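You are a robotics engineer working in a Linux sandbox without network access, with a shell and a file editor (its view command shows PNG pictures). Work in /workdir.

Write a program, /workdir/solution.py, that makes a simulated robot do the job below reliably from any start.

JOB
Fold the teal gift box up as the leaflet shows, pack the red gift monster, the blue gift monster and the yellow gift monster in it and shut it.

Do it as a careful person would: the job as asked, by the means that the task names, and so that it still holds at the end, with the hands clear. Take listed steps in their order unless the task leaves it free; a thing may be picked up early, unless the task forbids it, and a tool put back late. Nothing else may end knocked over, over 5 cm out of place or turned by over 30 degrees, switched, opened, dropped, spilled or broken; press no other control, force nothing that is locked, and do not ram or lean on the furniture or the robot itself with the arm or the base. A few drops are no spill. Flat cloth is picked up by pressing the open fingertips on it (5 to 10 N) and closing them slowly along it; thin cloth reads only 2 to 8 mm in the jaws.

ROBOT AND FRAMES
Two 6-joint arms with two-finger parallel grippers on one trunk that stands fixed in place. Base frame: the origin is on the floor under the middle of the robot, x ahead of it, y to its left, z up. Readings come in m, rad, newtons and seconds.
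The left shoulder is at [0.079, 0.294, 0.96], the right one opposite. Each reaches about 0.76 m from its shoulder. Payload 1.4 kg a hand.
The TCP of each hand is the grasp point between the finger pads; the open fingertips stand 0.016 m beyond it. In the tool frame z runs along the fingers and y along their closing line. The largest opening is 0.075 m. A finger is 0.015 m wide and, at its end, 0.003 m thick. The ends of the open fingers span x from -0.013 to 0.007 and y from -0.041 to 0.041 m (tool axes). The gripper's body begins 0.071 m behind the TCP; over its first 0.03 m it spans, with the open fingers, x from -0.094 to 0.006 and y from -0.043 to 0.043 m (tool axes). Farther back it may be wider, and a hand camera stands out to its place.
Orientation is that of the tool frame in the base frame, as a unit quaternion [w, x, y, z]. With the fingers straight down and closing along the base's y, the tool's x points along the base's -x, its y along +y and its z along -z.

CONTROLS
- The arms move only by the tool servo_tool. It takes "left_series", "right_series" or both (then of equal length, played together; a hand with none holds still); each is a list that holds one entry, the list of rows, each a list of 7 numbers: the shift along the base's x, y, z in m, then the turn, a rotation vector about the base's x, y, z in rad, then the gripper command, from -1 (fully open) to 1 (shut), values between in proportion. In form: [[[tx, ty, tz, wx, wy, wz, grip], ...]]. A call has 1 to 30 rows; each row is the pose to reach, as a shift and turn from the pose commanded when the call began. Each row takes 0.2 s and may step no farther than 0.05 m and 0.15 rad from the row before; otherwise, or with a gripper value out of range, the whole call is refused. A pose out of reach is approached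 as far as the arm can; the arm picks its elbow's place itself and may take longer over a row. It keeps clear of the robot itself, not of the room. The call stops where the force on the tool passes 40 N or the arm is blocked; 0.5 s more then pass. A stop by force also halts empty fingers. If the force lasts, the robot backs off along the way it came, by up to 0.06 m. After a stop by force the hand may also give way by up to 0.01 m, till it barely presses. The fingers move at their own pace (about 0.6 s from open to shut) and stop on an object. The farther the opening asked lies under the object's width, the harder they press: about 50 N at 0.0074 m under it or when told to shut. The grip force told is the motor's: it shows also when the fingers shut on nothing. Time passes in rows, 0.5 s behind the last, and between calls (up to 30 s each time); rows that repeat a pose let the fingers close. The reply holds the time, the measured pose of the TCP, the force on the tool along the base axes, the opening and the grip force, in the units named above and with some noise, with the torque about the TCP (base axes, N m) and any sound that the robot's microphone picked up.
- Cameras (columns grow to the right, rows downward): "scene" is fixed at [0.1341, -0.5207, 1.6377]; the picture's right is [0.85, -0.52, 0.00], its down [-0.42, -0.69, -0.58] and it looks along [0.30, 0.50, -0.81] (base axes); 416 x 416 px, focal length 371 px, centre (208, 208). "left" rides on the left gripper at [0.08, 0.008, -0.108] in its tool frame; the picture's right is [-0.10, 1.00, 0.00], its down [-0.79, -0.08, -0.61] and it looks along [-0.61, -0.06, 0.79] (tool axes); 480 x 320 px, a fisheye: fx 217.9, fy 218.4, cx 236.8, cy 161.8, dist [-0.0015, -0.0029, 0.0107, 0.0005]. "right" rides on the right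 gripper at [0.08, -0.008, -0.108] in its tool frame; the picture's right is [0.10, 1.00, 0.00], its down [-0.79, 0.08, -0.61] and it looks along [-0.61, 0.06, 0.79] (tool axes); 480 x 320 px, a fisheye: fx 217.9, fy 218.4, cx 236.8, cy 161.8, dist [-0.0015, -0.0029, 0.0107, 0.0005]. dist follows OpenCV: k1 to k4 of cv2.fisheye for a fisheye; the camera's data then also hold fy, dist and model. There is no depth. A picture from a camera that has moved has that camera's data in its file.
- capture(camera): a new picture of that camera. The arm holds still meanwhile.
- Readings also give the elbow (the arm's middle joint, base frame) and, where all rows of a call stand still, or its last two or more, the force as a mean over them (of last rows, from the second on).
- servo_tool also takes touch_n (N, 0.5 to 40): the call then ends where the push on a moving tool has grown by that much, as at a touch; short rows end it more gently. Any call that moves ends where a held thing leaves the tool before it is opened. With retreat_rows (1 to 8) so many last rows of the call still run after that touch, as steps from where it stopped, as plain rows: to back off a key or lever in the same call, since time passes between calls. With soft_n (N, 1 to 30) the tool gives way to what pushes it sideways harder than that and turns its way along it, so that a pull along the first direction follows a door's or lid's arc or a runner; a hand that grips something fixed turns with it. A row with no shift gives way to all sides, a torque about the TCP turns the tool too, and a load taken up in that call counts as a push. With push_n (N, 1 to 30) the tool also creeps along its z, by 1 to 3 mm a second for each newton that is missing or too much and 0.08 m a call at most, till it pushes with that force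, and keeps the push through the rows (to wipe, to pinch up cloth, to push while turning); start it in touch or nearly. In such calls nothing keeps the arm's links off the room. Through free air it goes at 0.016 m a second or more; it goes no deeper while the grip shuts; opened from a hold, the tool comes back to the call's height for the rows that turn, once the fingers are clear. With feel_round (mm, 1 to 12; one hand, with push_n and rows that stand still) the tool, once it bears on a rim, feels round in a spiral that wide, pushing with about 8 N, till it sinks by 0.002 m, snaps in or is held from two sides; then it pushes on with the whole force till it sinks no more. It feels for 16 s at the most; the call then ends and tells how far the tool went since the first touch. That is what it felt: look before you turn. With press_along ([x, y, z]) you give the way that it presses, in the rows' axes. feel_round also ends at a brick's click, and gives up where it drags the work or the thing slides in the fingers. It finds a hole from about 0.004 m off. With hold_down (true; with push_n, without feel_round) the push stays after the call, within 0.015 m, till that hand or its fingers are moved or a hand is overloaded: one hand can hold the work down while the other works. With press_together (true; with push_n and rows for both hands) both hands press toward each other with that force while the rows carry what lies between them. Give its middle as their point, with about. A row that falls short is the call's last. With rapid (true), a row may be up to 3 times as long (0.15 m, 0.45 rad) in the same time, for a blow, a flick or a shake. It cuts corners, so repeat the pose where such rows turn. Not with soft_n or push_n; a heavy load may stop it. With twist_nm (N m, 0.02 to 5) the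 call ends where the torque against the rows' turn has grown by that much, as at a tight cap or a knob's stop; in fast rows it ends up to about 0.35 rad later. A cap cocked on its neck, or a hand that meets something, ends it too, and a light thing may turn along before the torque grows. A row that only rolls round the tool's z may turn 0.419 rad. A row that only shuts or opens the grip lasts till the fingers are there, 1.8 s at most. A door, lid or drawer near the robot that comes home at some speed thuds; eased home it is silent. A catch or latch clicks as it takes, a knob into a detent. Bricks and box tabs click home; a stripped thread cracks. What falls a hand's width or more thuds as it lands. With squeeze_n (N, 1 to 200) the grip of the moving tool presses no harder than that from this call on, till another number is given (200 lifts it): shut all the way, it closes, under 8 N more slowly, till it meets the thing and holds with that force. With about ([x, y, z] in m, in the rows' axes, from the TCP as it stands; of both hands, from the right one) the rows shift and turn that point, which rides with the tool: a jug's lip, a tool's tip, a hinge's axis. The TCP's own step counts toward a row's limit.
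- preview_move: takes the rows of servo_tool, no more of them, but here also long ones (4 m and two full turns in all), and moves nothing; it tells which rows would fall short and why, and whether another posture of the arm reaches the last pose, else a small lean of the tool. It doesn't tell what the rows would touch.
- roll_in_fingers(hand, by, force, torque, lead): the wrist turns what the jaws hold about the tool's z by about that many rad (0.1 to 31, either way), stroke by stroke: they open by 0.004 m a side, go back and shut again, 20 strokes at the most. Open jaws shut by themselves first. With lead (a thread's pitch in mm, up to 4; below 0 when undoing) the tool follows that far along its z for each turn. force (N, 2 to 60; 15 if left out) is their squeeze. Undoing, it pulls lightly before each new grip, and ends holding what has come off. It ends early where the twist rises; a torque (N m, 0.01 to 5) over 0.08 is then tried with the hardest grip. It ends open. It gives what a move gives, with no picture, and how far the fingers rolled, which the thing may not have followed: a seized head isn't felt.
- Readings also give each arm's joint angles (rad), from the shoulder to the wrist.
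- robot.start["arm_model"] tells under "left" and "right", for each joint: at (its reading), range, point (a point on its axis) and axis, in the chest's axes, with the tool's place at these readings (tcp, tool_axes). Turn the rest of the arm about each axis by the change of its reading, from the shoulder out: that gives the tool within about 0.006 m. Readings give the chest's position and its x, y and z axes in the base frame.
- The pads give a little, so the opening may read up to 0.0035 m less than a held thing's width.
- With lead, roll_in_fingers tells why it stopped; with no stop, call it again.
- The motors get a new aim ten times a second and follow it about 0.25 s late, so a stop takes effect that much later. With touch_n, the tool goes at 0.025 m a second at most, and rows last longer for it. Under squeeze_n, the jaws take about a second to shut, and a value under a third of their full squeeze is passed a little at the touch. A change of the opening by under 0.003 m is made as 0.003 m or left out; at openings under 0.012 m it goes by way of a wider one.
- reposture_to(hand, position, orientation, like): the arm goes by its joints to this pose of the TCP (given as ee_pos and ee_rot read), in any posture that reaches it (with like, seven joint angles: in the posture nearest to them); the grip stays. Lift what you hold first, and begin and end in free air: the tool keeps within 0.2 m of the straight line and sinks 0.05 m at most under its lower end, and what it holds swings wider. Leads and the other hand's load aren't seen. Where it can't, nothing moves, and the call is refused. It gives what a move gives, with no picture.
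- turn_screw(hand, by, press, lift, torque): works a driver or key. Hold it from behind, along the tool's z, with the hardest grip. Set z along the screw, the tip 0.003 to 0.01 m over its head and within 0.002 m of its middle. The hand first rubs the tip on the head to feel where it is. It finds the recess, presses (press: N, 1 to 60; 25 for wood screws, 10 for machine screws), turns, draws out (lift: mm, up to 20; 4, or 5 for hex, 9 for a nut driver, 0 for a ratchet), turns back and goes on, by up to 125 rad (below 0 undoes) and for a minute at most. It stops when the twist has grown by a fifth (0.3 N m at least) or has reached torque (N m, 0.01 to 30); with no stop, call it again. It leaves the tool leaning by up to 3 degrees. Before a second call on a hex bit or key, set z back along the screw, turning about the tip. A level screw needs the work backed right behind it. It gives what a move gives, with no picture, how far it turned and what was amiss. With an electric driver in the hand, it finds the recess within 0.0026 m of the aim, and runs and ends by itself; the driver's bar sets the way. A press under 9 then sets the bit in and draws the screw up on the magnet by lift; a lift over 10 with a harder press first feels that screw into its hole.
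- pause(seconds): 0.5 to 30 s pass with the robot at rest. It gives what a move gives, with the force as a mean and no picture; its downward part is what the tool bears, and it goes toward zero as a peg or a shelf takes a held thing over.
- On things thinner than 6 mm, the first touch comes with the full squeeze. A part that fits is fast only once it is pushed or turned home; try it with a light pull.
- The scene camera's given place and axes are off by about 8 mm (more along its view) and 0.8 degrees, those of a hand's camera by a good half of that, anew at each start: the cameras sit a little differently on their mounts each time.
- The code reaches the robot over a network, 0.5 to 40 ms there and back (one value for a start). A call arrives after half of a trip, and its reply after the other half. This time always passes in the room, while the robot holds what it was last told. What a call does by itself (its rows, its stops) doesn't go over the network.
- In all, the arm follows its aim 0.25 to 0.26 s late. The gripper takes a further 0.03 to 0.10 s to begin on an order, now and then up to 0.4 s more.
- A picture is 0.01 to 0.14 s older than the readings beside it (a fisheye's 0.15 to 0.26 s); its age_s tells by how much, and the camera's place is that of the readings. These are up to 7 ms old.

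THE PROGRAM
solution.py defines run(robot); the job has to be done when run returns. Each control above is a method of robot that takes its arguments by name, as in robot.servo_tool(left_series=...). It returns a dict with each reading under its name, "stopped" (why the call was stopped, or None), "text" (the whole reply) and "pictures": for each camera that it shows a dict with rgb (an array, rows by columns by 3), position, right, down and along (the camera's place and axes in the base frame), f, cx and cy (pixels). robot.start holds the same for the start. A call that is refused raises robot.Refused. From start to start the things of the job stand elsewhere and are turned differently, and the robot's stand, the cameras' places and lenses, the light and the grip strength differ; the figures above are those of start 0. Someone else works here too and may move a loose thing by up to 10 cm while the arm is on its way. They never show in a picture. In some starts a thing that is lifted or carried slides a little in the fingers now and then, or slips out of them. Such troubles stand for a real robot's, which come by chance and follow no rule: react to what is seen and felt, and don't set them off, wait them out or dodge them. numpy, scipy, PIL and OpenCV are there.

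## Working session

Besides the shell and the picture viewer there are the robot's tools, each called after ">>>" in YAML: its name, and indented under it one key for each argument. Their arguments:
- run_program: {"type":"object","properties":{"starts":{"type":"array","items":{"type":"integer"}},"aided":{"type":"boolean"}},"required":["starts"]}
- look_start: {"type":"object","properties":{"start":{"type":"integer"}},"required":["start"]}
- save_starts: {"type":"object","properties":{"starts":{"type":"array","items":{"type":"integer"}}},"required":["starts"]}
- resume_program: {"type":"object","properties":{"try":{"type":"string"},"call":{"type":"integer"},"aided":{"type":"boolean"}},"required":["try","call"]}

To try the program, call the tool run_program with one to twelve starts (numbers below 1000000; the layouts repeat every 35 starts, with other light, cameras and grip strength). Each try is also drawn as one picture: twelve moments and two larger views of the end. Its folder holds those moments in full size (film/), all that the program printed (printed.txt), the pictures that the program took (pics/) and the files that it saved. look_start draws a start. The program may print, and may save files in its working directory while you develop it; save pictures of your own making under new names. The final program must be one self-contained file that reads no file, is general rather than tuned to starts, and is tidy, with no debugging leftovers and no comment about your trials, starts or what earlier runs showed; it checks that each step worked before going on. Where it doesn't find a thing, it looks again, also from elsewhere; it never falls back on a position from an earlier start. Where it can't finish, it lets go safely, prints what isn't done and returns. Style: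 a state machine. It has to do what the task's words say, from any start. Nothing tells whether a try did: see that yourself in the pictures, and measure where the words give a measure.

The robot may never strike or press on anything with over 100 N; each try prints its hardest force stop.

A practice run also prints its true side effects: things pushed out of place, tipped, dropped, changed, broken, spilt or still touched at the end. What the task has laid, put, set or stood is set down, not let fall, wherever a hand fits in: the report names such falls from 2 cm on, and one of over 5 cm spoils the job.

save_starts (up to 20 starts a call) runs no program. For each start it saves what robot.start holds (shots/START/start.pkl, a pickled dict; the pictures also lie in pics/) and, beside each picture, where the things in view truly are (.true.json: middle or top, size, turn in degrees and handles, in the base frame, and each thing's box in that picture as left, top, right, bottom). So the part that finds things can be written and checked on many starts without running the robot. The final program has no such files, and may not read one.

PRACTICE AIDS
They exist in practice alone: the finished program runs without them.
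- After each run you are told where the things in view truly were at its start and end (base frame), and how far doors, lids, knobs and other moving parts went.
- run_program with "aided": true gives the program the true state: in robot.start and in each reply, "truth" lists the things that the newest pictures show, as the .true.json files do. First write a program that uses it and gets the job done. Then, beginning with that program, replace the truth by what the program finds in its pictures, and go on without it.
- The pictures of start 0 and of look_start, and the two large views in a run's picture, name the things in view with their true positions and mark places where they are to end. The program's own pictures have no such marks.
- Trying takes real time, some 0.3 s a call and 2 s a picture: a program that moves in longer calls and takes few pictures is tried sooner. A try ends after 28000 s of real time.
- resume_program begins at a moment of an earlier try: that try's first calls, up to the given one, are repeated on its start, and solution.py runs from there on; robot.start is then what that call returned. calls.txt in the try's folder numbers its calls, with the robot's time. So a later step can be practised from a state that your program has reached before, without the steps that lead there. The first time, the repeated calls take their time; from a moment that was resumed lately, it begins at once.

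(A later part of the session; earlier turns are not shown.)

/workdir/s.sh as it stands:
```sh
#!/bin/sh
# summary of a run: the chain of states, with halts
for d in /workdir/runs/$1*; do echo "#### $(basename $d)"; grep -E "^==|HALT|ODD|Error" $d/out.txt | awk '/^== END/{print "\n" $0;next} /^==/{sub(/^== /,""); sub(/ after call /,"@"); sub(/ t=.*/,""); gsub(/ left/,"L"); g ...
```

```bash
cd /workdir; cat src/a_geom.py src/b_arm.py
```

```text
import re
from collections import Counter
from contextlib import suppress
from copy import copy
from itertools import accumulate, product

import cv2
import numpy as np
from scipy.ndimage import map_coordinates
from scipy.optimize import least_squares
from scipy.spatial import cKDTree
from scipy.spatial.transform import Rotation

# Lengths are in millimetres, angles in degrees and forces in newtons unless said otherwise.
TABLE = 740.0
EYE = np.eye(3)


class Halt(Exception):
    """A step cannot be carried on."""


def sin(a):
    return np.sin(np.radians(a))


def cos(a):
    return np.cos(np.radians(a))


def wrap(a):
    return (a + 180) % 360 - 180


def norm(v):
    return np.linalg.norm(v, axis=-1)


def unit(v):
    return v / (norm(v)[..., None] + 1e-12)


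def dot(a, b):
    return (a * b).sum(-1)


def expr(w):
    """Rotation matrix of a rotation vector in radians."""
    return cv2.Rodrigues(np.asarray(w, float))[0]


def logr(R):
    return Rotation.from_matrix(R).as_rotvec()


def rot(x=0.0, y=0.0, z=0.0):
    return expr(np.radians([x, y, z]))


def aim(tilt=0.0, pitch=0.0, roll=0.0, yaw=0.0):
    """Tool orientation in the box's axes. At zero the fingers point down and close along x, with the
    camera to the front; tilt swings them toward +x, pitch toward +y, roll turns the camera toward +x."""
    return rot(z=yaw) @ rot(y=-tilt) @ rot(x=pitch) @ rot(z=90 + roll) @ np.diag([-1.0, 1.0, -1.0])


class Frame:
    """A rigid frame."""

    def __init__(self, R=EYE, p=(0, 0, 0)):
        self.R, self.p = np.array(R, float), np.array(p, float)

    def __call__(self, points):
        return self.p + np.asarray(points, float) @ self.R.T

    def local(self, points):
        return (np.asarray(points, float) - self.p) @ self.R

    def sub(self, R=EYE, at=(0, 0, 0)):
        return Frame(self.R @ R, self(at))

    def turned(self, R, about):
        return self.sub(R, about - R @ about)

    def __matmul__(self, other):
        return self.sub(other.R, other.p)

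    def inverse(self):
        return Frame(self.R.T, -self.p @ self.R)

    def nudged(self, twist):
        """Shifted and turned (radians) along its own axes."""
        return self.sub(expr(twist[3:]), twist[:3])

    def twist_to(self, other):
        return np.r_[self.local(other.p), logr(self.R.T @ other.R)]


WORLD = Frame()


def on_table(x, y, yaw):
    return Frame(rot(z=yaw), (x, y, TABLE))


def placed(places, local):
    """Places on the table (x, y, yaw), from those given relative to other places."""
    (x, y, yaw), (u, v, turn) = np.moveaxis(places, -1, 0), np.moveaxis(local, -1, 0)
    return np.stack([x + cos(yaw) * u - sin(yaw) * v, y + sin(yaw) * u + cos(yaw) * v, yaw + turn], -1)


# ---------------------------------------------------------------- arms

JOINTS = [0, 1, 3, 4, 5, 6]
STIFFNESS = np.array([80, 80, 80, 10, 10, 10]) * 1e3    # N mm per radian
OPEN = 75.0
ELBOW_BENT = 0.4    # radians; a straighter elbow gains no reach
MAX_LEAD = 115.0    # a command much farther from the tool than this counts as blocked
PALM = np.array([*product((7, -44, -94), (-45, 45), (-71, -90))])
WRIST = np.array([*product((-75, -13), (-31, 31), (-130, -190)), *product([96], (-18, 18), (-102, -128))])
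FINGER = np.array([(0, 2, 16), (7, 11, -20), (-42, 11, -20), (7, 17, -41), (-68, 11, -41), (7, 22, -62), (-44, 16, -62), (-94, 10, -62), (7, 0, -62)])


def hand_parts(gap):
    """Points on the parts of a hand, in its own frame."""
    return [WRIST, PALM] + [(FINGER + (0, gap / 2, 0)) * (1, s, 1) for s in (-1, 1)]


def meets_trunk(tool, margin=0):
    """Whether the hand would meet the robot's trunk or a shoulder."""
    x, y, z = tool([(80, 0, -115), (0, 0, 0), (-20, 35, -90), (-20, -35, -90), (-44, 0, -170)]).T
    return np.any((x < 196 + margin) & (z < 878 + margin) | (norm(np.c_[x, abs(y), z] - (80, 303, 960)) < 95))


class Chain:
    """Kinematics of one arm; joint angles are in radians."""

    def __init__(self, model, chest):
        self.points = (np.array(model["point"])[JOINTS] + chest) * 1000
        axes = np.array(model["axis"])[JOINTS]
        self.axes = axes / norm(axes)[:, None]
        self.zero = np.array(model["at"])[JOINTS]
        self.low, self.high = np.array(model["range"])[JOINTS].T
        self.low[2] = ELBOW_BENT
        self.tool = Frame(expr(logr(np.array(model["tool_axes"]).T)), (np.array(model["tcp"]) + chest) * 1000)

    def links(self, q):
        """The tool's frame, and each joint's place and axis."""
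        R, t, points, axes = EYE, np.zeros(3), np.empty((6, 3)), np.empty((6, 3))
        for i in range(6):
            points[i], axes[i] = R @ self.points[i] + t, R @ self.axes[i]
            R = R @ expr(self.axes[i] * (q[i] - self.zero[i]))
            t = points[i] - R @ self.points[i]
        return Frame(R @ self.tool.R, R @ self.tool.p + t), points, axes

    def pose(self, q):
        return self.links(q)[0]

    def jacobian(self, q, point=(0, 0, 0)):
        tool, points, axes = self.links(q)
        return np.cross(axes, tool(point) - points).T

    def solve(self, goal, q, point=(0, 0, 0), margin=0.04):
        """Joint angles that bring this point of the tool to its goal, the tool leaning where it must.
        With them come the distance and the angle (degrees) that are left."""
        low, high, target = self.low + margin, self.high - margin, goal(point)
        for i in range(80):
            tool, points, axes = self.links(q)
            weight = 200 if i < 20 else 25
            e = np.r_[target - tool(point), weight * logr(goal.R @ tool.R.T)]
            J = np.vstack([np.cross(axes, tool(point) - points).T, weight * axes.T])
            pull = J.T @ e
            J = J * ~((q <= low) & (pull < 0) | (q >= high) & (pull > 0))
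            dq = np.linalg.solve(J.T @ J + (1 + 0.05 * e @ e + 30 * norm(e[:3])) * np.eye(6), J.T @ e)
            if e @ e < 1e-4 or i > 20 and np.abs(dq).max() < 1e-4:
                break
            q = np.clip(q + dq * min(1, 0.4 / np.abs(dq).max()), low, high)
        return q, norm(e[:3]), np.degrees(norm(e[3:]) / weight)


class Way:
    """A way-point: a point of the hand goes to `at` in `frame`, with the tool turned as R and pushing with `push`.
    `finger` picks that point: the middle of the tips (0), the tip on the tool's +y (1) or -y (-1) side."""

    def __init__(self, frame, at, R, gap=None, finger=0, push=(0, 0, 0), point=(0, 0, 16), step=40, turn=8, rows=1, stay=0, slack=10, margin=0):
        self.at, self.R, self.push = frame(at), frame.R @ R, frame.R @ np.array(push, float)
        self.gap, self.finger, self.point, self.margin = gap, finger, np.array(point, float), margin
        self.step, self.turn, self.rows, self.stay, self.slack = step, np.radians(turn), rows, stay, slack

    def offset(self, gap):
        return self.point + (0, self.finger * gap / 2, 0)

    def tool(self):
        return Frame(self.R, self.at - self.R @ self.offset(self.gap or 0))


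class Arm:
    """One arm: its calibration, and commands that allow for its soft, rubbing joints."""

    def __init__(self, name, start):
        self.name, self.side = name, -1 if name == "left" else 1
        self.chain = Chain(start["arm_model"][name], start["chest position"])
        self.shoulder = self.chain.points[0, :2]
        self.offset, self.reach = np.zeros(6), np.array([0, 0, -4.0])
        self.q, self.table = self.chain.zero, None
        self.read(start)
        self.gap, self.sent, self.sent_q = self.opening, self.told, self.q
        self.relax()

    def read(self, reply):
        w, x, y, z = reply[self.name + "_ee_rot"]
        self.told = Frame(Rotation.from_quat([x, y, z, w]).as_matrix(), np.array(reply[self.name + "_ee_pos"]) * 1000)
        self.before, self.q = self.q, np.array(reply[self.name + "_joint angles"])[JOINTS]
        self.opening = reply[self.name + "_opening"] * 1000

    def relax(self):
        """Give up the goal and any push; the next move begins where the tool is."""
        self.goal, self.push = self.q.copy(), np.zeros(3)
        self.sense, self.trim, self.load = np.zeros(6), np.zeros(6), np.zeros(6)

    def pose(self, q=None):
        """Where the tool truly is at these joint readings."""
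        return self.chain.pose((self.q if q is None else q) + self.offset).sub(at=self.reach)

    def solve(self, frame, q, point=(0, 0, 16)):
        q, miss, lean = self.chain.solve(frame.sub(at=-self.reach), q + self.offset, point + self.reach)
        return q - self.offset, miss, lean

    def friction(self, q):
        """How far each joint trails its command, in radians."""
        tool, points, _ = self.chain.links(q)
        centres = np.array([points[2], points[3], points[4], points[5] + 50 * tool.R[:, 2]])
        weight = (norm((centres - points[0])[:, :2]) - 20) @ [7.4, 7.4, 8.8, 6.9]
        return np.array([0.004, 3e-6 * weight, 0.019, 0.019, 0.015, 0.014])

    def plan(self, ways):
        """Rows of (joint angles, push, push's joint lead, gap) through the way-points."""
        q, push, gap, rows = self.goal, self.push, self.gap, []
        tool = self.pose(q)
        for way in ways:
            start, turn = tool(way.offset(gap)), logr(way.R @ tool.R.T)
            last_gap = gap if way.gap is None else way.gap
            n = int(max(way.rows, np.ceil(norm(way.at - start) / way.step), np.ceil(norm(turn) / way.turn)))
            for k in np.arange(1, n + 1) / n:
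                R, g, f = expr(turn * k) @ tool.R, gap + (last_gap - gap) * k, push + (way.push - push) * k
                target = Frame(R, start + (way.at - start) * k - R @ way.offset(g))
                q, miss, lean = self.solve(target, q, way.offset(g))
                if miss > 2 or lean > (way.slack if k == 1 else 30):
                    raise Halt(f"the {self.name} hand cannot reach {target.p.round()}")
                load = self.chain.jacobian(q, way.offset(g) + self.reach).T @ f / STIFFNESS
                load *= min(1, MAX_LEAD / max(norm(self.chain.jacobian(q) @ load), 1))
                share = next((share for share in (1, 0.8, 0.6) if not meets_trunk(self.chain.pose(q + share * load))), None)
                if share is None:
                    raise Halt(f"the {self.name} hand would meet the trunk at {target.p.round()}")
                if self.table and self.table.in_the_way(self.pose(q)(np.vstack(hand_parts(g))), self.chain.links(q)[1], way.margin if k == 1 else min(0, way.margin)):
                    raise Halt(f"the {self.name} arm would come too near something at {target.p.round()}")
                load = share * load
                rows.append((q, f, load, g))
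            rows += rows[-1:] * way.stay
            tool, push, gap = self.pose(q), way.push, last_gap
        return rows

    def can(self, ways):
        try:
            return bool(self.plan(ways))
        except Halt:
            return False

    def command(self, q, push, load, gap):
        change = q - self.goal
        self.sense = np.clip(self.sense + change / 0.003, -1, 1)
        self.trim = self.trim * np.exp(-np.abs(change) / 0.15)
        self.goal, self.push, self.load, self.gap = q, push, load, gap
        return self.lead(q)

    def lead(self, q):
        return np.clip(q + self.sense * self.friction(q) + self.trim + self.load, self.chain.low + 0.01, self.chain.high - 0.01)

    def force(self, lag):
        """The push of the fingertips that this lag of the joints amounts to."""
        weights = 1 / self.friction(self.q).clip(0.008)
        J = (self.chain.jacobian(self.q, (0, 0, 16)) / STIFFNESS * weights).T
        return np.linalg.lstsq(J, lag * weights, rcond=None)[0]

    def observe(self, limit):
        """Take what the joints trail by, beyond their friction, into the next commands."""
        lag, rub, moved = self.sent_q - self.q - self.load, self.friction(self.q), self.q - self.before
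        self.trim = np.where(np.abs(moved) > 0.002, lag - np.sign(moved) * rub, np.clip(self.trim, lag - rub, lag + rub))
        self.trim *= min(1, limit / max(norm(self.force(self.trim)), 0.01))

    def follow(self, q, push, load, gap):
        self.goal, self.push, self.load, self.gap = q, push, load, gap
        self.sense = np.clip((q - self.q) / 0.003, -1, 1)
        return self.lead(q)

    def error(self):
        return self.pose(self.goal).p - self.pose().p


class Rig:
    """Both arms, moved together."""

    def __init__(self, robot):
        self.robot, self.reply, self.clicks, self.astray = robot, robot.start, 0, False
        self.arms = self.left, self.right = Arm("left", robot.start), Arm("right", robot.start)

    def twin(self):
        """A copy that only plans its moves."""
        twin = copy(self)
        twin.robot, twin.arms = None, (copy(self.left), copy(self.right))
        twin.left, twin.right = twin.arms
        return twin

    def plans(self, paths):
        """The arms' rows, of one length."""
        plans = {arm: arm.plan(ways if isinstance(ways, list) else [ways]) or [(arm.goal, arm.push, arm.load, arm.gap)]
                 for arm, ways in paths.items()}
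        return [{arm: plan[min(i, len(plan) - 1)] for arm, plan in plans.items()} for i in range(max(map(len, plans.values()), default=0))]

    def move(self, paths, hold=0, laden=False):
        """Go through the way-points at one go."""
        steps = self.plans(paths)
        self.play([{arm: (arm.command(*row), row[3]) for arm, row in step.items()} for step in steps + steps[-1:] * hold], laden)

    def track(self, paths, limit=5):
        """Go row by row, and make up for whatever holds the hands back, up to `limit` newtons."""
        for step in self.plans(paths):
            for arm in step:
                arm.observe(limit)
            self.play([{arm: (arm.follow(*row), row[3]) for arm, row in step.items()}])

    def settle(self, *arms, within=1.5, tries=2, limit=2):
        """Takes out what the hands are off by in free air."""
        for _ in range(tries):
            off = {arm: [] for arm in arms if norm(arm.error()) > within}
            if off:
                self.track(off, limit)

    def play(self, steps, laden=False):
        """Send rows of joint angles and gaps. Unless `laden`, it is no matter if something leaves the jaws."""
        if steps and not self.robot:
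            for arm in steps[-1]:
                arm.q, arm.opening = arm.goal, max(arm.gap, 2)
        held = {arm: (arm.sent_q, arm.gap) for arm in self.arms}
        while steps and self.robot:
            steps = self.in_short_rows(steps)
            stop = self.send(steps[:30])
            if stop and (laden or "left the tool" not in stop):
                raise Halt(f"the move was cut short ({stop})")
            steps = [held | step for step in steps[max(1, int(re.search(r"row (\d+)", stop)[1]) - 1):]] if stop else steps[30:]

    @staticmethod
    def in_short_rows(steps):
        rows, last = [], {arm: (arm.sent_q, arm.sent) for arm in steps[0]}
        for step in steps:
            for n in range(1, 60):
                parts = {arm: np.linspace(last[arm][0], q, n + 1)[1:] for arm, (q, _) in step.items()}
                poses = {arm: [last[arm][1]] + [arm.chain.pose(q) for q in part] for arm, part in parts.items()}
                if all(norm(a.p - b.p) < 48 and norm(logr(a.R @ b.R.T)) < 0.146 for p in poses.values() for a, b in zip(p, p[1:])):
                    break
            rows += [{arm: (parts[arm][i], step[arm][1]) for arm in step} for i in range(n)]
            last = {arm: (parts[arm][-1], poses[arm][-1]) for arm in step}
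        return rows

    def send(self, rows):
        """One call of the robot; tells why it was stopped or fell short, if it did."""
        def entry(arm, q, gap):
            pose = arm.chain.pose(q)
            return [*((pose.p - arm.sent.p) / 1000).tolist(), *logr(pose.R @ arm.sent.R.T).tolist(), float(np.clip(1 - 2 * gap / OPEN, -1, 1))]
        self.take(self.robot.servo_tool(**{arm.name + "_series": [[entry(arm, *row[arm]) for row in rows]] for arm in rows[0]}))
        for arm, (q, _) in rows[-1].items():
            arm.sent_q, arm.sent = q, arm.chain.pose(q)
        short = {arm: key for arm in self.arms for key in self.reply if key.startswith(arm.name + " hand")}
        for arm in self.arms if self.reply["stopped"] else short:
            arm.sent_q, arm.sent, self.astray = arm.q.copy(), arm.told, True
        return self.reply["stopped"] or ", ".join(short.values())

    def take(self, reply):
        self.reply = reply
        self.clicks += str(reply.get("heard", "")).count("click")
        for arm in self.arms:
            arm.read(reply)

    def resync(self):
        """After a cut-short move the pose that the robot is holding is only roughly known. This sets it anew, in free air."""
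        with suppress(self.robot.Refused):
            for arm in self.arms if self.astray else ():
                q, pose = arm.q, arm.chain.pose(arm.q)
                x, y, z, w = Rotation.from_matrix(pose.R).as_quat().tolist()
                self.take(self.robot.reposture_to(hand=arm.name, position=(pose.p / 1000).tolist(), orientation=[w, x, y, z], like=np.insert(q, 2, 0).tolist()))
                arm.sent_q, arm.sent = q, pose
                arm.relax()
            self.astray = False
```

```bash
cd /workdir; cat src/c_box.py src/e_eyes.py src/h_run.py src/z_dev.py
```

```text
# ---------------------------------------------------------------- the box

# Box axes: origin under the base's middle, +x to the right, +y toward the lid.
# Each panel is given on the flat blank: parent, a point of its crease, the way from the crease outward, outline.
CARD = 3.0
MID = CARD / 2


def both_halves(half):
    return half + [(-x, y) for x, y in reversed(half)]


def blank_panels():
    panels = {
        "base": (None, None, None, both_halves([(89, -74), (89, 74)])),
        "front wall": ("base", (0, -74), (0, -1), both_halves([(90, -123.5), (90, -74)])),
        "wall top": ("front wall", (0, -123.5), (0, -1), both_halves([(86, -130), (86, -123.5)])),
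        "inner wall": ("wall top", (0, -130), (0, -1),
                       both_halves([(33, -176), (33, -179), (66, -179), (66, -176), (83, -176), (85.5, -130)])),
        "back wall": ("base", (0, 74), (0, 1), both_halves([(88.5, 74), (88.5, 123)])),
        "lid": ("back wall", (0, 123), (0, 1), both_halves([(84.5, 123), (84.5, 261)])),
        "lid flap": ("lid", (0, 261), (0, 1), both_halves([(79, 261), (68, 301)]))}
    right = {
        "side": ("base", (89, 0), (1, 0), [(89, -71), (138, -71), (138, 71), (89, 71)]),
        "front ear": ("side", (114, -71), (0, -1), [(92, -71), (92, -129), (126, -129), (136, -109), (136.5, -71)]),
        "back ear": ("side", (114, 71), (0, 1), [(92.5, 71), (136.5, 71), (136, 107), (126, 127), (92.5, 127)]),
        "lid wing": ("lid", (84.5, 190), (1, 0),
                     [(84.5, 129), (93, 132), (104, 142), (115, 156), (125.5, 175), (125.5, 238), (84.5, 254)])}
    for s, hand in (-1, "left "), (1, "right "):
        for name, (parent, pivot, out, outline) in right.items():
            panels[hand + name] = (hand + parent if parent == "side" else parent, (s * pivot[0], pivot[1]),
                                   (s * out[0], out[1]), [(s * x, y) for x, y in outline[::s]])
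    return panels


PANELS = blank_panels()
CREASES = [name for name in PANELS if name != "base"]


def rim_points(outline):
    """Points a few millimetres apart along an outline, and its direction there."""
    corners = np.c_[outline, np.full(len(outline), MID)]
    points, along = [], []
    for a, b in zip(corners, np.roll(corners, -1, 0)):
        n = int(norm(b - a) // 5) + 1
        points += list(a + (b - a) * (np.arange(n)[:, None] + 0.5) / n)
        along += [unit(b - a)] * n
    turn = np.sign(cv2.contourArea(np.float32(outline), True))
    return np.array(points), np.array(along) * turn


def lineage(name):
    return [] if name == "base" else lineage(PANELS[name][0]) + [name]


RIMS = [rim_points(panel[3]) for panel in PANELS.values()]
RIM_PANEL = np.concatenate([np.full(len(points), i) for i, (points, _) in enumerate(RIMS)])
MOVED_BY = np.array([[name in lineage(panel) for name in CREASES] for panel in PANELS])


MIDDLE_OF_BLANK, FRICTION_RADIUS = np.array([0, 55, 0]), 145


def blank_pushes():
    """The ways to push the flat blank with a fingertip, from its notches and edges. For each: where the tip comes down,
    where it meets the card, and the blank's places as the tip goes on in even steps."""
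    nooks = [(92, -135, 135, 45), (104, 135, 205, 50), (86, 263, 222, 30), (132, 205, 180, 0), (20, -183, 90, 0), (50, -185, 90, 0),
             (15, 307, 270, 0), (45, 307, 270, 0), *((144, y, 180, 0) for y in (-85, -30, 15, 55, 90))]
    pushes = []
    for (x, y, inward, cone), s in product(nooks, (-1, 1)):
        tip = np.array([s * x, y, 0])
        for angle in np.unique(inward + cone * np.linspace(-1, 1, 5)):
            arm, shift = tip - MIDDLE_OF_BLANK, np.array([s * cos(angle), sin(angle), 0])
            spin = np.cross(arm, shift) / FRICTION_RADIUS ** 2
            step = (shift - np.cross(spin, MIDDLE_OF_BLANK) + np.degrees(spin)) / norm(shift + np.cross(spin, arm))
            places = list(accumulate([5 * step] * 63, placed, initial=np.zeros(3)))
            pushes.append((tip - 22 * np.array([s * cos(inward), sin(inward), 0]), tip, places[::3]))
    return map(np.array, zip(*pushes))


LANDINGS, CONTACTS, PUSHED = blank_pushes()


class Box:
    """The box's place on the table and the angle of each crease."""

    def __init__(self, x, y, yaw, angles=None):
        self.place = np.array([x, y, wrap(yaw)], float)
        self.angles = {name: 0.0 for name in CREASES} | (angles or {})
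        self.frame = on_table(*self.place)
        self.frames = {"base": self.frame}

    def bent(self, angles):
        return Box(*self.place, self.angles | angles)

    def moved(self, place):
        return Box(*place, self.angles)

    def panel(self, name, angle=None):
        """The frame that takes points of the flat blank to where this panel has them."""
        if angle is None:
            if name not in self.frames:
                self.frames[name] = self.panel(name, self.angles[name])
            return self.frames[name]
        parent, pivot, out, _ = PANELS[name]
        return self.panel(parent).turned(rot(out[1] * angle, -out[0] * angle), np.array([*pivot, MID]))

    def rim(self):
        """Points along all panels' edges."""
        return np.vstack([self.panel(name)(points) for name, (points, _) in zip(PANELS, RIMS)])

    def rim_axes(self):
        """At each of those points, the edge's direction and the panel's normal."""
        along = np.vstack([along @ self.panel(name).R.T for name, (_, along) in zip(PANELS, RIMS)])
        return along, np.array([self.panel(name).R[:, 2] for name in PANELS])[RIM_PANEL]

    def hinges(self):
        """A point on each crease and its axis."""
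        creases = [(self.panel(parent), pivot, out) for parent, pivot, out, _ in map(PANELS.get, CREASES)]
        return np.array([(F((*pivot, MID)), F.R @ (out[1], -out[0], 0)) for F, pivot, out in creases]).transpose(1, 0, 2)


# ---------------------------------------------------------------- the cameras

BACKLASH = np.array([5, 2, 0.7, 1.5, 1.5, 1.8]) * 1e-3    # radians
WIDE = 20, 14, 10, 10, 7, 5, 3.5, 2.5, 1.7, 1.2, 0.9, 0.7, 0.7    # pixels by which a fit reaches out, round by round
MIDDLE, NARROW = WIDE[3:], WIDE[5:]
TIPS = np.array([(6.8, -39, 14), (6.8, 39, 14)])    # the open fingers' ends as the hand's camera sees them


class Eye:
    """A camera with its errors: those of the joints that carry it, then that of its seat."""

    def __init__(self, name, arm=None):
        self.name, self.arm, self.error = name, arm, np.zeros(12)
        self.spread = np.repeat([0.025, 4, 0.009] if arm else [1, 8, 0.014], [6, 3, 3])

    def picture(self, reply, arms):
        picture, arm = Picture(reply["pictures"][self.name]), self.arm
        picture.eye = self
        if arm:
            picture.joints = arm.q - BACKLASH * np.clip((arm.sent_q - arm.q) / 0.012, -1, 1)
            picture.given, picture.open = arm.chain.pose(arm.q).inverse() @ picture.given, arm.opening > OPEN - 1
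        self.place(picture)
        picture.sort([hand.pose()(part) for hand in arms for part in hand_parts(hand.opening)[1:]])
        return picture

    def place(self, picture):
        """Sets where the picture was truly taken from; gives how that changes with the errors."""
        tool, points, axes = self.arm.chain.links(picture.joints + self.error[:6]) if self.arm else (WORLD, *np.zeros((2, 6, 3)))
        picture.camera = camera = (tool @ picture.given).nudged(self.error[6:])
        return np.c_[np.c_[np.cross(axes, camera.p - points) @ camera.R, axes @ camera.R].T, np.eye(6)]

    def fingertips(self, pictures):
        """What the fingertips in its pictures say of the camera's seat: a firmness, and the pull against it."""
        pictures = [picture for picture in pictures if picture.eye is self and self.arm and picture.open]
        H, pull = np.zeros((6, 6)), np.zeros(6)
        for tip in pictures[0].given.nudged(self.error[6:]).local(TIPS) if pictures else ():
            rays = [ray for picture in pictures for ray in picture.wedge_point(tip)]
            if len(rays) > 1:
                ray = unit(np.median(rays, 0))
                across, J = (EYE - np.outer(ray, ray)) / 0.6 ** 2, np.c_[-EYE, np.cross(EYE, tip)]
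                H, pull = H + J.T @ across @ J, pull + J.T @ across @ tip
        return H, pull


def slack_of(shift=0.01, turn=0.01, bend=0.01, loose=()):
    """How far a box's place and creases may be off."""
    return np.r_[shift, shift, turn, [25 if name in loose else bend for name in CREASES]]


def calibrate(eyes, sightings):
    """Finds the cameras' errors from pairs of the flat blank and pictures of it, and puts the blanks right.
    The blank is taken to have stayed from one sighting to the next unless the pictures say otherwise."""
    n, ties = 12 * len(eyes), np.full(len(sightings) - 1, 1e-3)
    noise = np.diag(np.repeat([0.5, 0.002], 3) ** 2)
    x = np.r_[np.ravel([eye.error for eye in eyes]), np.ravel([box.place for box, _ in sightings])]
    prior = np.r_[np.ravel([eye.spread ** -2 for eye in eyes]), np.zeros(len(x) - n)]
    for shake, scales in ((8, 3), WIDE), ((2, 0.7), NARROW):
        seen, seats = [], [eye.error[6:] for eye in eyes]
        tips = [eye.fingertips([p for _, pictures in sightings for p in pictures if scales is NARROW]) for eye in eyes]
        for k, (box, pictures) in enumerate(sightings):
            _, cameras, firmness = fit_box(box, pictures, slack_of(), shake, scales)
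            seen += [(k, picture, box.frame.inverse() @ camera, np.linalg.solve(np.eye(6) + firm @ noise, firm))
                     for picture, camera, firm in zip(pictures, cameras, firmness)]
        for turn in range(15):
            H, pull = np.diag(prior + 1e-6), prior * x
            for k, picture, camera, firm in seen:
                own, at = 12 * eyes.index(picture.eye), n + 3 * k
                J, B = np.zeros((6, len(x))), on_table(*x[at:at + 3])
                J[:, own:own + 12], C = picture.eye.place(picture), B @ camera
                J[:3, at:at + 2], J[:, at + 2] = -C.R[:2].T, -np.radians(np.r_[np.cross(EYE[2], C.p - B.p) @ C.R, C.R[2]])
                off = C.twist_to(picture.camera)
                picture.chi = off @ firm @ off
                weighted = J.T @ firm / (1 + off @ firm @ off / 25 * (turn > 1))
                H, pull = H + weighted @ J, pull + weighted @ off
            for k, (firm, off) in enumerate(tips):
                own = slice(12 * k + 6, 12 * k + 12)
                H[own, own] += firm
                pull[own] += off + firm @ (x[own] - seats[k])
            for k in range(len(ties)):
                J = np.zeros((3, len(x)))
                J[:, n + 3 * k:n + 3 * k + 6] = np.c_[-EYE, EYE]
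                moved, scale = J @ x, np.array([1, 1, 9])
                moved[2] = wrap(moved[2])
                ties[k] = 9 / (0.01 + scale @ moved ** 2) if turn > 1 else 1e-3
                H, pull = H + ties[k] * (J.T * scale) @ J, pull + ties[k] * (J.T * scale) @ moved
            x -= np.linalg.solve(H, pull)
            for eye, error in zip(eyes, x[:n].reshape(-1, 12)):
                eye.error = error.copy()
        for sighting, place in zip(sightings, x[n:].reshape(-1, 3)):
            sighting[0] = Box(*place)
            for picture in sighting[1]:
                picture.eye.place(picture)
    for eye in eyes:
        if eye.arm:
            eye.arm.offset = eye.error[:6]


def best_fit(guesses, pictures, slack, shake, scales):
    """The best of the boxes fitted from these guesses; `right` and `wrong` are the areas that speak for and against it."""
    fits = []
    for guess in guesses:
        box, cameras, _ = fit_box(guess, pictures, slack, shake, scales)
        rim = box.rim()
        box.right, box.wrong = sum(picture.misfit(rim, camera) for picture, camera in zip(pictures, cameras))
        fits.append(box)
    return max(fits, key=lambda box: box.right - 2 * box.wrong)


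def scan_creases(box, pictures, names):
    """The box with these creases set, one after the other, to the angles that the pictures bear out best."""
    for name in sorted(names, key=CREASES.index):
        now = box.angles[name]
        box = max((box.bent({name: angle}) for angle in [now, *range(-50 if "ear" in name else 0, 111, 10)]),
                  key=lambda other: sum(picture.agreement(other.rim()) for picture in pictures) - 0.4 * abs(other.angles[name] - now))
    return box


class Seer(Rig):
    """The robot with its cameras, and what it knows of the box."""

    LOOKOUTS = ((26, 6, 0), (-30, 10, 0)), ((15, 30, 40), (-45, 25, -30)), ((45, 15, -30), (-20, 25, 40))

    def __init__(self, robot):
        super().__init__(robot)
        self.eyes = [Eye("left", self.left), Eye("right", self.right), Eye("scene")]
        self.table, self.sightings, self.loose = None, [], set()
        self.monsters, self.packed = {}, set()
        self.box = self.hoped = Box(430, 150, 0)

    def capture(self, *arms, scene=False):
        return [eye.picture(self.robot.capture(camera=eye.name), self.arms) for eye in self.eyes if eye.arm in arms or scene and not eye.arm]

    def gaze(self, arm, target, tilt, pitch, roll=0, far=200, gap=OPEN):
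        """A way-point from which this hand's camera looks at the target, more aslant if it must."""
        for more in 0, 10, -10, 20, -20, 30, 40, 50:
            R = aim(tilt, pitch + more, roll * (1 - abs(more) / 60), -90)
            way = Way(WORLD, target - R @ (-20, 0, far - 16), R, gap, slack=20, step=46, margin=25)
            if arm.can([way]):
                return way
        raise Halt(f"the {arm.name} hand cannot look at {np.round(target)}")

    def sight_blank(self, pictures):
        """Finds the flat blank, with cameras that may not be calibrated yet."""
        how = pictures, slack_of(100, 30), (8, 3), WIDE
        box = best_fit([self.box], *how)
        if box.wrong > 0.015 * box.right or box.right < 4e4:
            box = best_fit([box] + search_box(Box(430, 150, 0), pictures, 228, 180), *how)
        self.note("sight", box, pictures)
        if box.wrong < 0.04 * box.right and box.right > 4e4:
            self.box = self.hoped = Box(*box.place)
            self.sightings.append([self.box, pictures])

    def expect(self, angles=None, place=None):
        """Notes what the coming step is meant to change."""
        self.hoped = self.box.bent(angles or {}).moved(self.box.place if place is None else place)
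        self.loose = set(angles or ())

    def believe(self, box):
        self.box, self.hoped = box, box.bent({name: self.hoped.angles[name] for name in self.loose})

    def to_lookout(self, views):
        """Aims both hands' cameras at the box, and more at the panels that were worked on."""
        rim = self.hoped.rim()
        middle = (rim.min(0) + rim.max(0)) / 4 + self.hoped.frame.p / 2
        if 0 < len(self.loose) < 4:
            middle += 0.7 * (rim[np.isin(RIM_PANEL, [list(PANELS).index(name) for name in self.loose])].mean(0) - middle) * (1, 0, 0)
        middle[1:] = min(middle[1], 290), max(TABLE + 20, rim[:, 2].max() - 70)
        self.move({arm: self.gaze(arm, middle - (0, 50 * arm.side, 0), *view) for arm, view in zip(self.arms, views)}, hold=3)

    def locate(self, pictures):
        """Finds the box's place and folds in these pictures; tells whether that worked."""
        how = slack_of(10, 4, 2.5, self.loose), (0.8, 0.2), MIDDLE
        box = best_fit([self.hoped, self.box], pictures, *how)
        if box.wrong > 150:
            box = best_fit([box, scan_creases(box, pictures, self.loose)], pictures, *how)
        if box.wrong > 0.015 * box.right + 400 or box.right < 2e4:
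            more = pictures + self.capture(scene=True)
            guesses = [box] + [scan_creases(guess, more, self.loose) for guess in search_box(self.hoped, more, 156, 90)]
            box = best_fit(guesses, more, *how)
            box = best_fit([box, scan_creases(box, more, CREASES)], more, *how)
        self.note("look", box, pictures)
        if box.wrong > 0.03 * box.right + 400 or box.right < 2e4:
            return False
        self.loose = set()
        self.believe(box)
        return True

    def spot_monsters(self, pictures):
        """Notes where the monsters show, each from the nearest camera."""
        for colour in COLOURS:
            seen = [(norm(at - picture.camera.p), *at) for picture in pictures for at in [picture.monster(colour, self.table)] if at is not None]
            if seen:
                self.monsters[colour] = np.array(min(seen)[1:])
                x, y, _ = self.box.frame.local(self.monsters[colour])
                self.packed = self.packed - {colour} | ({colour} if abs(x) < 57 and -36 < y < 70 else set())
        self.note_monsters()

    def look(self):
        """Finds the box anew, from other lookouts if need be."""
        for views in self.LOOKOUTS:
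            self.resync()
            self.to_lookout(views)
            pictures = self.capture(*self.arms)
            if self.locate(pictures):
                return self.spot_monsters(pictures)
        raise Halt("the box cannot be made out")

    def ready(self, paths):
        """Goes to where the work begins, and makes sure that the box is still as it was; gives its frame."""
        self.move(paths, hold=3)
        if not self.robot:
            return self.box.frame
        pictures = self.capture(*paths)
        box = best_fit([self.box], pictures, slack_of(2, 0.7, 1.5), (0.8, 0.2), NARROW)
        self.note("ready", box, pictures)
        if box.wrong > 0.04 * box.right + 400:
            raise Halt("the box is not as it was")
        self.believe(box)
        return box.frame


def run(robot):
    job, state = Job(robot), ("survey",)
    while state[0] not in ("done", "give_up"):
        state = job.advance(state)
    if state[0] == "give_up":
        job.give_up()


# ---------------------------------------------------------------- development harness
import glob, os, pickle, sys, traceback
np.set_printoptions(precision=3, suppress=True, linewidth=220)
AB = {n: ''.join(w[0] for w in n.split()).upper() if ' ' in n else n.upper() for n in CREASES}


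class Tap:
    """Counts and logs calls, and keeps the truth."""
    def __init__(s, robot):
        s.robot = robot; s.Refused = robot.Refused; s.start = robot.start; s.n = 0; s.truth = {}; s.log = []; s.looks = []; s.job = None; s.tag = ''
        s.last = robot.start; s.note(robot.start)
    def note(s, r):
        for t in r.get('truth') or []:
            n = t['name'].replace('teal gift box', '').strip()
            if n == 'gift monster': n += str(sum(k.startswith(n) and v['n'] == s.n for k, v in s.truth.items()))
            s.truth[n] = dict(t, n=s.n)
    def __getattr__(s, name):
        if name.startswith('__'): raise AttributeError(name)
        def call(**k):
            r = getattr(s.robot, name)(**k); s.n += 1; s.note(r)
            if 'left_ee_pos' in r: s.last = r
            odd = {x: r[x] for x in r if not x.startswith(('left_', 'right_', 'chest', 'left joints', 'right joints')) and x not in ('stopped', 'text', 'time', 'pictures', 'truth', 'taken', 'stops so far')}
            if r['stopped'] or odd: print('   ODD', s.n, str(r['stopped'] or odd)[:150])
            arms = {a.name: dict(goal=a.goal.copy(), sent=a.sent_q.copy(), offset=a.offset.copy(), reach=a.reach.copy(), push=a.push.copy(), sense=a.sense.copy()) for a in s.job.arms} if s.job else {}
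            s.log.append(dict(n=s.n, call=name, tag=s.tag, r={x: v for x, v in s.last.items() if x not in ('pictures', 'truth', 'arm_model')}, pics=r.get('pictures'), truth=dict(s.truth), arms=arms))
            return r
        return call
    def box(s):
        t = s.truth['']
        return Box(t['centre'][0] * 1000, t['centre'][1] * 1000, t['yaw'], {n: s.truth[n]['now'] for n in CREASES if n in s.truth})
    def state(s):
        if '' not in s.truth: return ''
        b = s.truth['']
        return f"box {np.round(np.array(b['centre'])*1000).astype(int)} {b['yaw']:.0f} t{b['tilt']}{'' if b['n']==s.n else '?'} " + ' '.join(f"{AB[n]}={s.truth[n]['now']:.0f}{'' if s.truth[n]['n']==s.n else '?'}" for n in CREASES if n in s.truth and abs(s.truth[n]['now']) > 1.6)


def rep(job, tag, *arms, F=None):
    t = job.robot; F = F or job.box.frame; out = []
    for a in arms:
        f = a.force(a.sent_q - a.q - a.sense * a.friction(a.q))
        r = lambda v: ' '.join(f'{x:.0f}' for x in v)
        out.append(f"{a.name[0].upper()} tip({r(F.local(a.pose()((0,0,16))))}) err({r(-a.error() @ F.R)}) F({r(f @ F.R)}) g{a.opening:.1f}")
    print(f'{t.n:3d} {tag}:', ' '.join(out), '|', t.state())


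def note(job, tag, box, pictures):
    t = job.robot
    t.looks.append(dict(n=t.n, tag=tag, box=(box.place, box.angles), before=(job.box.place, job.box.angles), hoped=(job.hoped.place, job.hoped.angles), loose=set(job.loose),
                        cams=[(p.eye.name, p.camera.R, p.camera.p) for p in pictures]))
    if tag == 'calibrated':
        for e in job.eyes: print('   ', np.round(e.error * np.repeat([1e3, 1, 1e3], [6, 3, 3]), 1))
        print('    chi', [[round(p.chi) for p in ps] for b, ps in job.sightings])
    if '' not in t.truth: return print(f'{t.n:3d} {tag.upper()}', box.place, round(getattr(box, 'right', 0)), round(getattr(box, 'wrong', 0)), ' '.join(f'{AB[n]}={a:.0f}' for n, a in box.angles.items() if abs(a) > 3))
    T = t.box()
    bad = ' '.join(f"{AB[n]}:{box.angles[n]:.0f}/{T.angles[n]:.0f}" for n in CREASES if n in t.truth and t.truth[n]['n'] > t.n - 3 and abs(box.angles[n] - T.angles[n]) > 4)
    print(f'{t.n:3d} {tag.upper()}', np.round(wrap(box.place - T.place), 1), round(getattr(box, 'right', 0)), round(getattr(box, 'wrong', 0)), bad, '|', t.state() if tag == 'look' else '')


def note_monsters(job):
    t = job.robot
    if job.box.angles['lid flap'] < 30: return
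    M = [np.array(v['centre']) * 1000 for k, v in t.truth.items() if k.startswith('gift monster') and v['n'] > t.n - 2]
    print(f'{t.n:3d} MON', *[f'{c[0]}{job.box.frame.local(p)[:2].round().astype(int).tolist()}' for c, p in job.monsters.items()], sorted(job.packed), '|', *[t.box().frame.local(m).round().astype(int).tolist() for m in M])


def run(robot):
    import time
    sys.stdout = open('out.txt', 'w', buffering=1); t0 = time.time()
    tap = Tap(robot); st = int(os.getcwd().split('start')[-1].split('_')[0])
    if robot.start.get('time', 0) > 0:
        best = None
        for f in sorted(glob.glob(f'/workdir/runs/*start{st}/ck_*.pkl')):
            d = abs(float(f.split('_')[-1][:-4]) - robot.start['time'])
            if best is None or d <= best[0] + 1e-6: best = d, f
        print('resume', best)
        job, state, tap.n, truth = load_obj(best[1]); tap.truth = truth | tap.truth; job.robot = tap
        state = NEXT or state
    else:
        job, state = Job(tap), ("survey",)
    tap.job = job; job.st = st; tries = {}; job.tries = getattr(job, 'tries', Counter())
    if isinstance(job.stage, np.ndarray): job.stage = stage_of(job.todo())
    try:
        while state[0] not in ('done', 'give_up') and state[0] not in STOP:
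            key = tap.tag = ' '.join(str(x) for x in state); tries[key] = tries.get(key, 0) + 1
            if state[0] != 'inspect':
                print(f'== {key} after call {tap.n} t={tap.last.get("time")}')
                if tries[key] > TRIES + 8 * (state[0] in ('push', 'drag')): break
            state = job.advance(state)
            if job.tries['inspect',] > 1: break
            if not job.sightings or KEEP:
                job.robot = None; save_obj((job, state, tap.n, tap.truth), f'ck_{tap.n}_{tap.last["time"]:.2f}.pkl'); job.robot = tap
        print(f'== END {state} after call {tap.n} t={tap.last.get("time")} real={time.time() - t0:.0f} cpu={time.process_time():.0f}', tap.state())
    except Exception:
        print(traceback.format_exc()[-700:]); print(tap.n, tap.state())
    finally:
        pickle.dump(tap.log, open('log.pkl', 'wb')); pickle.dump(tap.looks, open('looks.pkl', 'wb'))


TRIES, KEEP, STOP, NEXT = 3, False, (), None


class _P(pickle.Pickler):
    def persistent_id(s, o): return o.__name__ if isinstance(o, type) and globals().get(o.__name__) is o and o.__name__ != 'Rotation' else None
class _U(pickle.Unpickler):
    def persistent_load(s, n): return globals()[n]
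def save_obj(o, f):
    with open(f, 'wb') as h: _P(h).dump(o)
def load_obj(f): return _U(open(f, 'rb')).load()
```

```bash
cd /workdir; cat src/f_table.py; ./s.sh 084 1200
```

```text
# ---------------------------------------------------------------- the table and what lies on it

CELL = 5
XS, YS = np.arange(100, 1000, CELL), np.arange(-500, 950, CELL)
CELLS = np.stack(np.meshgrid(XS, YS, [TABLE], indexing="ij"), -1)[:, :, 0]
TRAY = np.array([125, 55])    # half its length and width


def beyond_tray(tray, points):
    """How far these points lie outside a tray at this place."""
    out = np.abs((points[..., :2] - tray[:2]) @ rot(z=tray[2])[:2, :2]) - TRAY
    return norm(out.clip(0)) + out.max(-1).clip(None, 0)


class Table:
    """The table's front edge, the wall at its left end, the foot of the leaflet, and the place of the tray."""

    def __init__(self, pictures, box):
        votes, steps = np.zeros(CELLS.shape[:2], np.float32), []
        for picture in pictures:
            uv = picture.project(CELLS)
            bare = at_pixels(picture.bare(), uv)
            votes += bare
            light = np.log(at_pixels(picture.rgb.sum(-1), uv) + 60)
            seen = (bare[3:] & bare[2:-1])[:, np.abs(YS - 100) < 350]
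            step = (np.abs(light[2:-1] - light[:-3]) > 0.12)[:, np.abs(YS - 100) < 350]
            steps.append([(step & seen).sum(1), seen.sum(1)])
        votes = cv2.medianBlur(votes, 3)
        rim = box.rim()
        covered = np.zeros(votes.shape, np.uint8)
        for i in range(len(PANELS)):
            cv2.fillPoly(covered, [np.int32((rim[RIM_PANEL == i, 1::-1] - (YS[0], XS[0])) / CELL + 0.5)], 1)
        free = np.maximum((votes / (0.6 * cv2.dilate(votes, disc(14)) + 1)).clip(0, 1), cv2.dilate(covered, disc(1)))
        self.tray = self.find_tray(free)
        stepped, seen = np.sum(steps, 0)
        edges = XS[1:-2][(stepped > 0.45 * seen + 20) & (XS[1:-2] < rim[:, 0].min() + 15)]
        self.edge = max(edges, default=XS[0])
        self.wall = YS[(free[np.abs(XS - 500) < 100].mean(0) > 0.5) & (YS > 0)].max()
        blocked = (free[:, np.abs(YS - 150) < 200] < 0.5).mean(1) > 0.15
        self.leaflet = min(XS[blocked & (XS > 650)], default=XS[-1])

    @staticmethod
    def find_tray(free):
        """The oblong of the tray's size that is least like the table, with table all round it."""
        patch = np.stack(np.meshgrid(*[np.arange(-32, 33) * CELL] * 2, [TABLE], indexing="ij"), -1)[:, :, 0]
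        within = (np.abs(CELLS[..., 0] - 430) < 250) & (np.abs(CELLS[..., 1] + 130) < 280)
        found = []
        for yaw in np.arange(-90, 90, 3):
            out = beyond_tray((0, 0, yaw), patch)
            inside, around = out < -2, (out > 2) & (out < 22)
            score = cv2.filter2D(free, -1, around / around.sum() - inside / inside.sum()) * within
            found.append((score.max(), *CELLS.reshape(-1, 3)[score.argmax(), :2], yaw))
        score, *place = max(found)
        return np.array(place) if score > 0.25 else None

    def crowding(self, box, places):
        """How much the box's rim lacks in clearance at each of these places."""
        corners = cv2.convexHull(np.float32(box.frame.local(box.rim())[:, :2]))[:, 0]
        corners = np.linspace(corners, np.roll(corners, 1, 0), 200).transpose(1, 0, 2).reshape(-1, 2)
        corners = corners[np.unique(np.cumsum(norm(np.diff(corners, axis=0))) // 30, return_index=True)[1]]
        points = placed(places[..., None, :], np.c_[corners, 0 * corners[:, 0]])
        x, y = points[..., 0], points[..., 1]
        room = (beyond_tray(self.tray, points).min(-1), self.wall - y.max(-1), self.leaflet - x.max(-1), x.min(-1) / 3 - 20, (x.mean(-1) - self.edge) / 3)
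        return sum((25 - gap).clip(0) ** 2 for gap in room)

    def pushes(self, box, goal, shoulders):
        """The first pushes of the best series that bring the flat blank to its goal: each push's number, and its number of steps."""
        places, costs, firsts, found = box.place[None], np.zeros(1), None, []
        for margin in 0, 25, 25, 25, 25:
            ahead = placed(places[:, None, None], PUSHED)
            tips = placed(ahead, CONTACTS[:, None])
            tips[:, :, 0] = placed(places[:, None], LANDINGS)
            x, y, _ = np.moveaxis(tips, -1, 0)
            room = np.min([x - max(225, self.edge + 15), self.leaflet - 50 - x, self.wall - np.interp(x, (250, 550), (200, 95)) - y,
                           beyond_tray(self.tray, tips) - 25], 0)
            able = np.any([np.cumprod(np.minimum(room, 235 - np.abs(norm(tips[..., :2] - at) - 410)) > margin, 2) for at in shoulders], 0)
            toll = np.full(able.shape, 1e9)
            toll[able] = 2 + self.crowding(box, ahead[able]) / 10
            toll[:, :, 0] = 50
            cost = costs[:, None, None] + toll.cumsum(2)
            off = np.c_[placed(ahead, MIDDLE_OF_BLANK).reshape(-1, 3) - placed(goal, MIDDLE_OF_BLANK)]
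            off[:, 2] = 2.5 * wrap(off[:, 2])
            score = cost.ravel() + 3 * norm(off)
            score[::PUSHED.shape[1]] = 1e9
            best = score.argsort()[:5000]
            best = best[np.sort(np.unique(off[best] // 25, axis=0, return_index=True)[1])[:150]]
            node, push, steps = np.unravel_index(best, able.shape)
            firsts = np.c_[push, steps] if firsts is None else firsts[node]
            places, costs = ahead[node, push, steps], cost[node, push, steps]
            found += zip(score[best], *firsts.T)
        self.best = min(found)  # dev
        return list(dict.fromkeys((push, steps) for score, push, steps in sorted(found) if score < 1e8))

    def route(self, box, goal):
        """Places along which the box can be dragged to its goal, turning on the way where there is room."""
        first, last, routes = placed(box.place, MIDDLE_OF_BLANK), placed(goal, MIDDLE_OF_BLANK), []
        vias = [(first + last)[:2] / 2] + [(x, y) for x in range(340, 600, 30) for y in range(100, 480, 40)]
        turn = wrap(last[2] - first[2])
        for a, b in (0, 1), (0.5, 0.5), (0, 0.6), (0.4, 1), (0.2, 0.8):
            knots = np.array([[first, (*via, first[2] + a * turn), (*via, first[2] + b * turn), (*last[:2], first[2] + turn)] for via in vias])
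            places = placed(np.concatenate([np.linspace(knots[:, i], knots[:, i + 1], 9, axis=1)[:, 1:] for i in range(3)], 1), -MIDDLE_OF_BLANK)
            lengths = norm(np.diff(knots, axis=1) * (1, 1, 2)).repeat(8, 1) / 8
            costs = ((self.crowding(box, places) + 30) * lengths).sum(1)
            routes.append((costs.min(), places[costs.argmin()]))
        places = min(routes, key=lambda route: route[0])[1]
        gone = np.r_[0, np.cumsum(norm(np.diff(np.vstack([box.place, places]), axis=0) * (1, 1, 3)) + 1e-6)]
        marks = np.linspace(0, gone[-1], int(gone[-1] / 20) + 3)
        return np.array([np.interp(marks, gone, column) for column in np.vstack([box.place, places]).T]).T

    def holds(self, points):
        x, y = points[..., 0], points[..., 1]
        return (x > self.edge) & (x < self.leaflet - 20) & (y < self.wall) & (y > self.tray[1] - 250)

    def overhang(self, box, panel):
        return self.edge - box.rim()[RIM_PANEL == list(PANELS).index(panel), 0].min()

    def in_the_way(self, hand, joints, margin):
        """Whether an arm comes too near the wall or the leaflet, or passes over the table or the tray's load by less than `margin`."""
        x, y, z = hand.T - [[0], [0], [TABLE]]
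        over_tray = self.tray is not None and np.any(z - margin < np.interp(beyond_tray(self.tray, hand), (-18, 0, 10, 11), (46, 22, 14, -99)))
        low = margin > 0 and z.min() < margin + 15 or joints[:, 2].min() < TABLE + 60
        return over_tray or low or max(y.max() + 30, joints[:, 1].max() + 100) > self.wall or np.any(x - 0.25 * z > self.leaflet - 15)
#### 084_start0
survey@0 push@19 push@28 study@37 raise_sides@49 press_sideL@72 press_sideR@87 fold_earLf@101 fold_earLf@117 fold_earLb@129 fold_earRf@142 fold_earRb@156 drag@169 tip_forward@179 front_wall@188 [ODD 192 stopped in row 9 (right hand): the arm was blocked (hand on something outside); th] [HALT 192 the move was cut short (stopped in row 9 (right hand): the arm was blocked (hand ] front_wall@200 [ODD 204 stopped in row 9 (right hand): the arm was blocked (hand on something outside); th] [HALT 204 the move was cut short (stopped in row 9 (right hand): the arm was blocked (hand ] drag@212 drag@221 tip_forward@231 front_wall@240 [ODD 244 stopped in row 9 (right hand): the arm was blocked (hand on something outside); th] [HALT 244 the move was cut short (stopped in row 9 (right hand): the arm was blocked (hand ] drag@252 tip_forward@262 front_wall@271 
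== END ('front_wall',) after call 271 t=454.0 real=904 cpu=64 box [493 150 742] -92 t0 FW=21 LS=91 LFE=92 LBE=94 RS=84 RFE=90 RBE=91
#### 084_start18
survey@0 push@19 push@28 study@37 raise_sides@52 press_sideL@75 press_sideR@88 fold_earLf@103 fold_earLb@115 [ODD 119 stopped in row 9 (right hand): the arm was blocked (hand on something outside); th] [HALT 119 the move was cut short (stopped in row 9 (right hand): the arm was blocked (hand ] fold_earLb@131 [ODD 135 stopped in row 9 (right hand): the arm was blocked (hand on something outside); th] [HALT 135 the move was cut short (stopped in row 9 (right hand): the arm was blocked (hand ] fold_earLb@147 [ODD 151 stopped in row 9 (right hand): the arm was blocked (hand on something outside); th] [HALT 151 the move was cut short (stopped in row 9 (right hand): the arm was blocked (hand ] fold_earLb@163 
== END ('fold_ear', 'left', 'back') after call 163 t=239.5 real=482 cpu=45 box [415 253 741] -83 t0 LS=86 LFE=92 LBE=-29 RS=82 RFE=-35 RBE=-35
#### 084_start26
survey@0 push@19 push@28 push@37 push@46 push@55 push@64 study@73 raise_sides@88 press_sideL@111 press_sideR@124 fold_earLf@138 fold_earLb@150 fold_earRf@162 fold_earRf@179 fold_earRf@195 fold_earRf@212 
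== END ('fold_ear', 'right', 'front') after call 212 t=330.9 real=674 cpu=46 box [384 137 741] -90 t0 LS=85 LFE=93 LBE=92 RS=89 RBE=-39
#### 084_start3
survey@0 push@19 push@28 study@37 raise_sides@49 press_sideL@72 press_sideR@86 fold_earLf@99 fold_earLf@115 fold_earLb@129 fold_earRf@143 fold_earRb@157 drag@170 tip_forward@179 front_wall@188 [ODD 204 {'heard': 'click, click'}] drag@208 raise_wingL@217 press_wingL@229 raise_wingR@240 press_wingR@252 drag@263 back_wall@273 lid_flap@282 pack red@291 pack blue@310 pack yellow@329 shut@348 
== END ('done',) after call 366 t=582.2 real=1164 cpu=33 box [413  44 741] -10 t0 FW=89 WT=84 IW=95 BW=88 LID=94 LF=86 LS=91 LFE=90? LBE=90 LLW=96 RS=91 RFE=90? RBE=90? RLW=95?
#### 084_start7
survey@0 push@19 push@28 study@37 raise_sides@49 press_sideL@72 press_sideR@86 fold_earLf@99 fold_earLb@113 fold_earRf@125 fold_earRb@137 drag@150 tip_forward@159 front_wall@168 seat@190 seat@201 seat@212 seat@223 
== END ('seat',) after call 223 t=346.6 real=715 cpu=29 box [494 125 741] -84 t0 FW=90 WT=70 IW=107 LS=88 LFE=90 LBE=91 RS=88 RFE=90 RBE=91
#### 084_start9
survey@0 study@19 raise_sides@34 press_sideL@57 press_sideR@70 fold_earLf@83 fold_earLb@95 fold_earRf@107 fold_earRf@125 fold_earRb@142 drag@155 tip_forward@164 front_wall@173 [ODD 188 {'heard': 'click, click'}] drag@192 raise_wingL@201 press_wingL@213 raise_wingR@224 press_wingR@236 drag@247 back_wall@256 [ODD 261 {'left hand out of reach, approached as far as the arm can': 'row 15 (row 15: join] [HALT 261 the move was cut short (left hand out of reach, approached as far as the arm can)] drag@269 lid_flap@278 pack red@287 pack blue@306 pack yellow@325 [ODD 331 {'right hand out of reach, approached as far as the arm can': "row 1 (row 1: the a] [HALT 331 the move was cut short (right hand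 out of reach, approached as far as the arm can] pack yellow@339 [ODD 345 {'right hand out of reach, approached as far as the arm can': "row 2 (row 2: the a] [HALT 345 the move was cut short (right hand out of reach, approached as far as the arm can] pack yellow@353 [ODD 359 {'right hand out of reach, approached as far as the arm can': "row 2 (row 2: the a] [HALT 359 the move was cut short (right hand out of reach, approached as far as the arm can] pack yellow@367 
== END ('pack', 'yellow') after call 367 t=600.1 real=1204 cpu=79 box [418  59 741] -9 t0 FW=90 WT=83 IW=96 BW=28 LF=61 LS=91 LFE=90 LBE=90 LLW=94 RS=92? RFE=90? RBE=92? RLW=95
```

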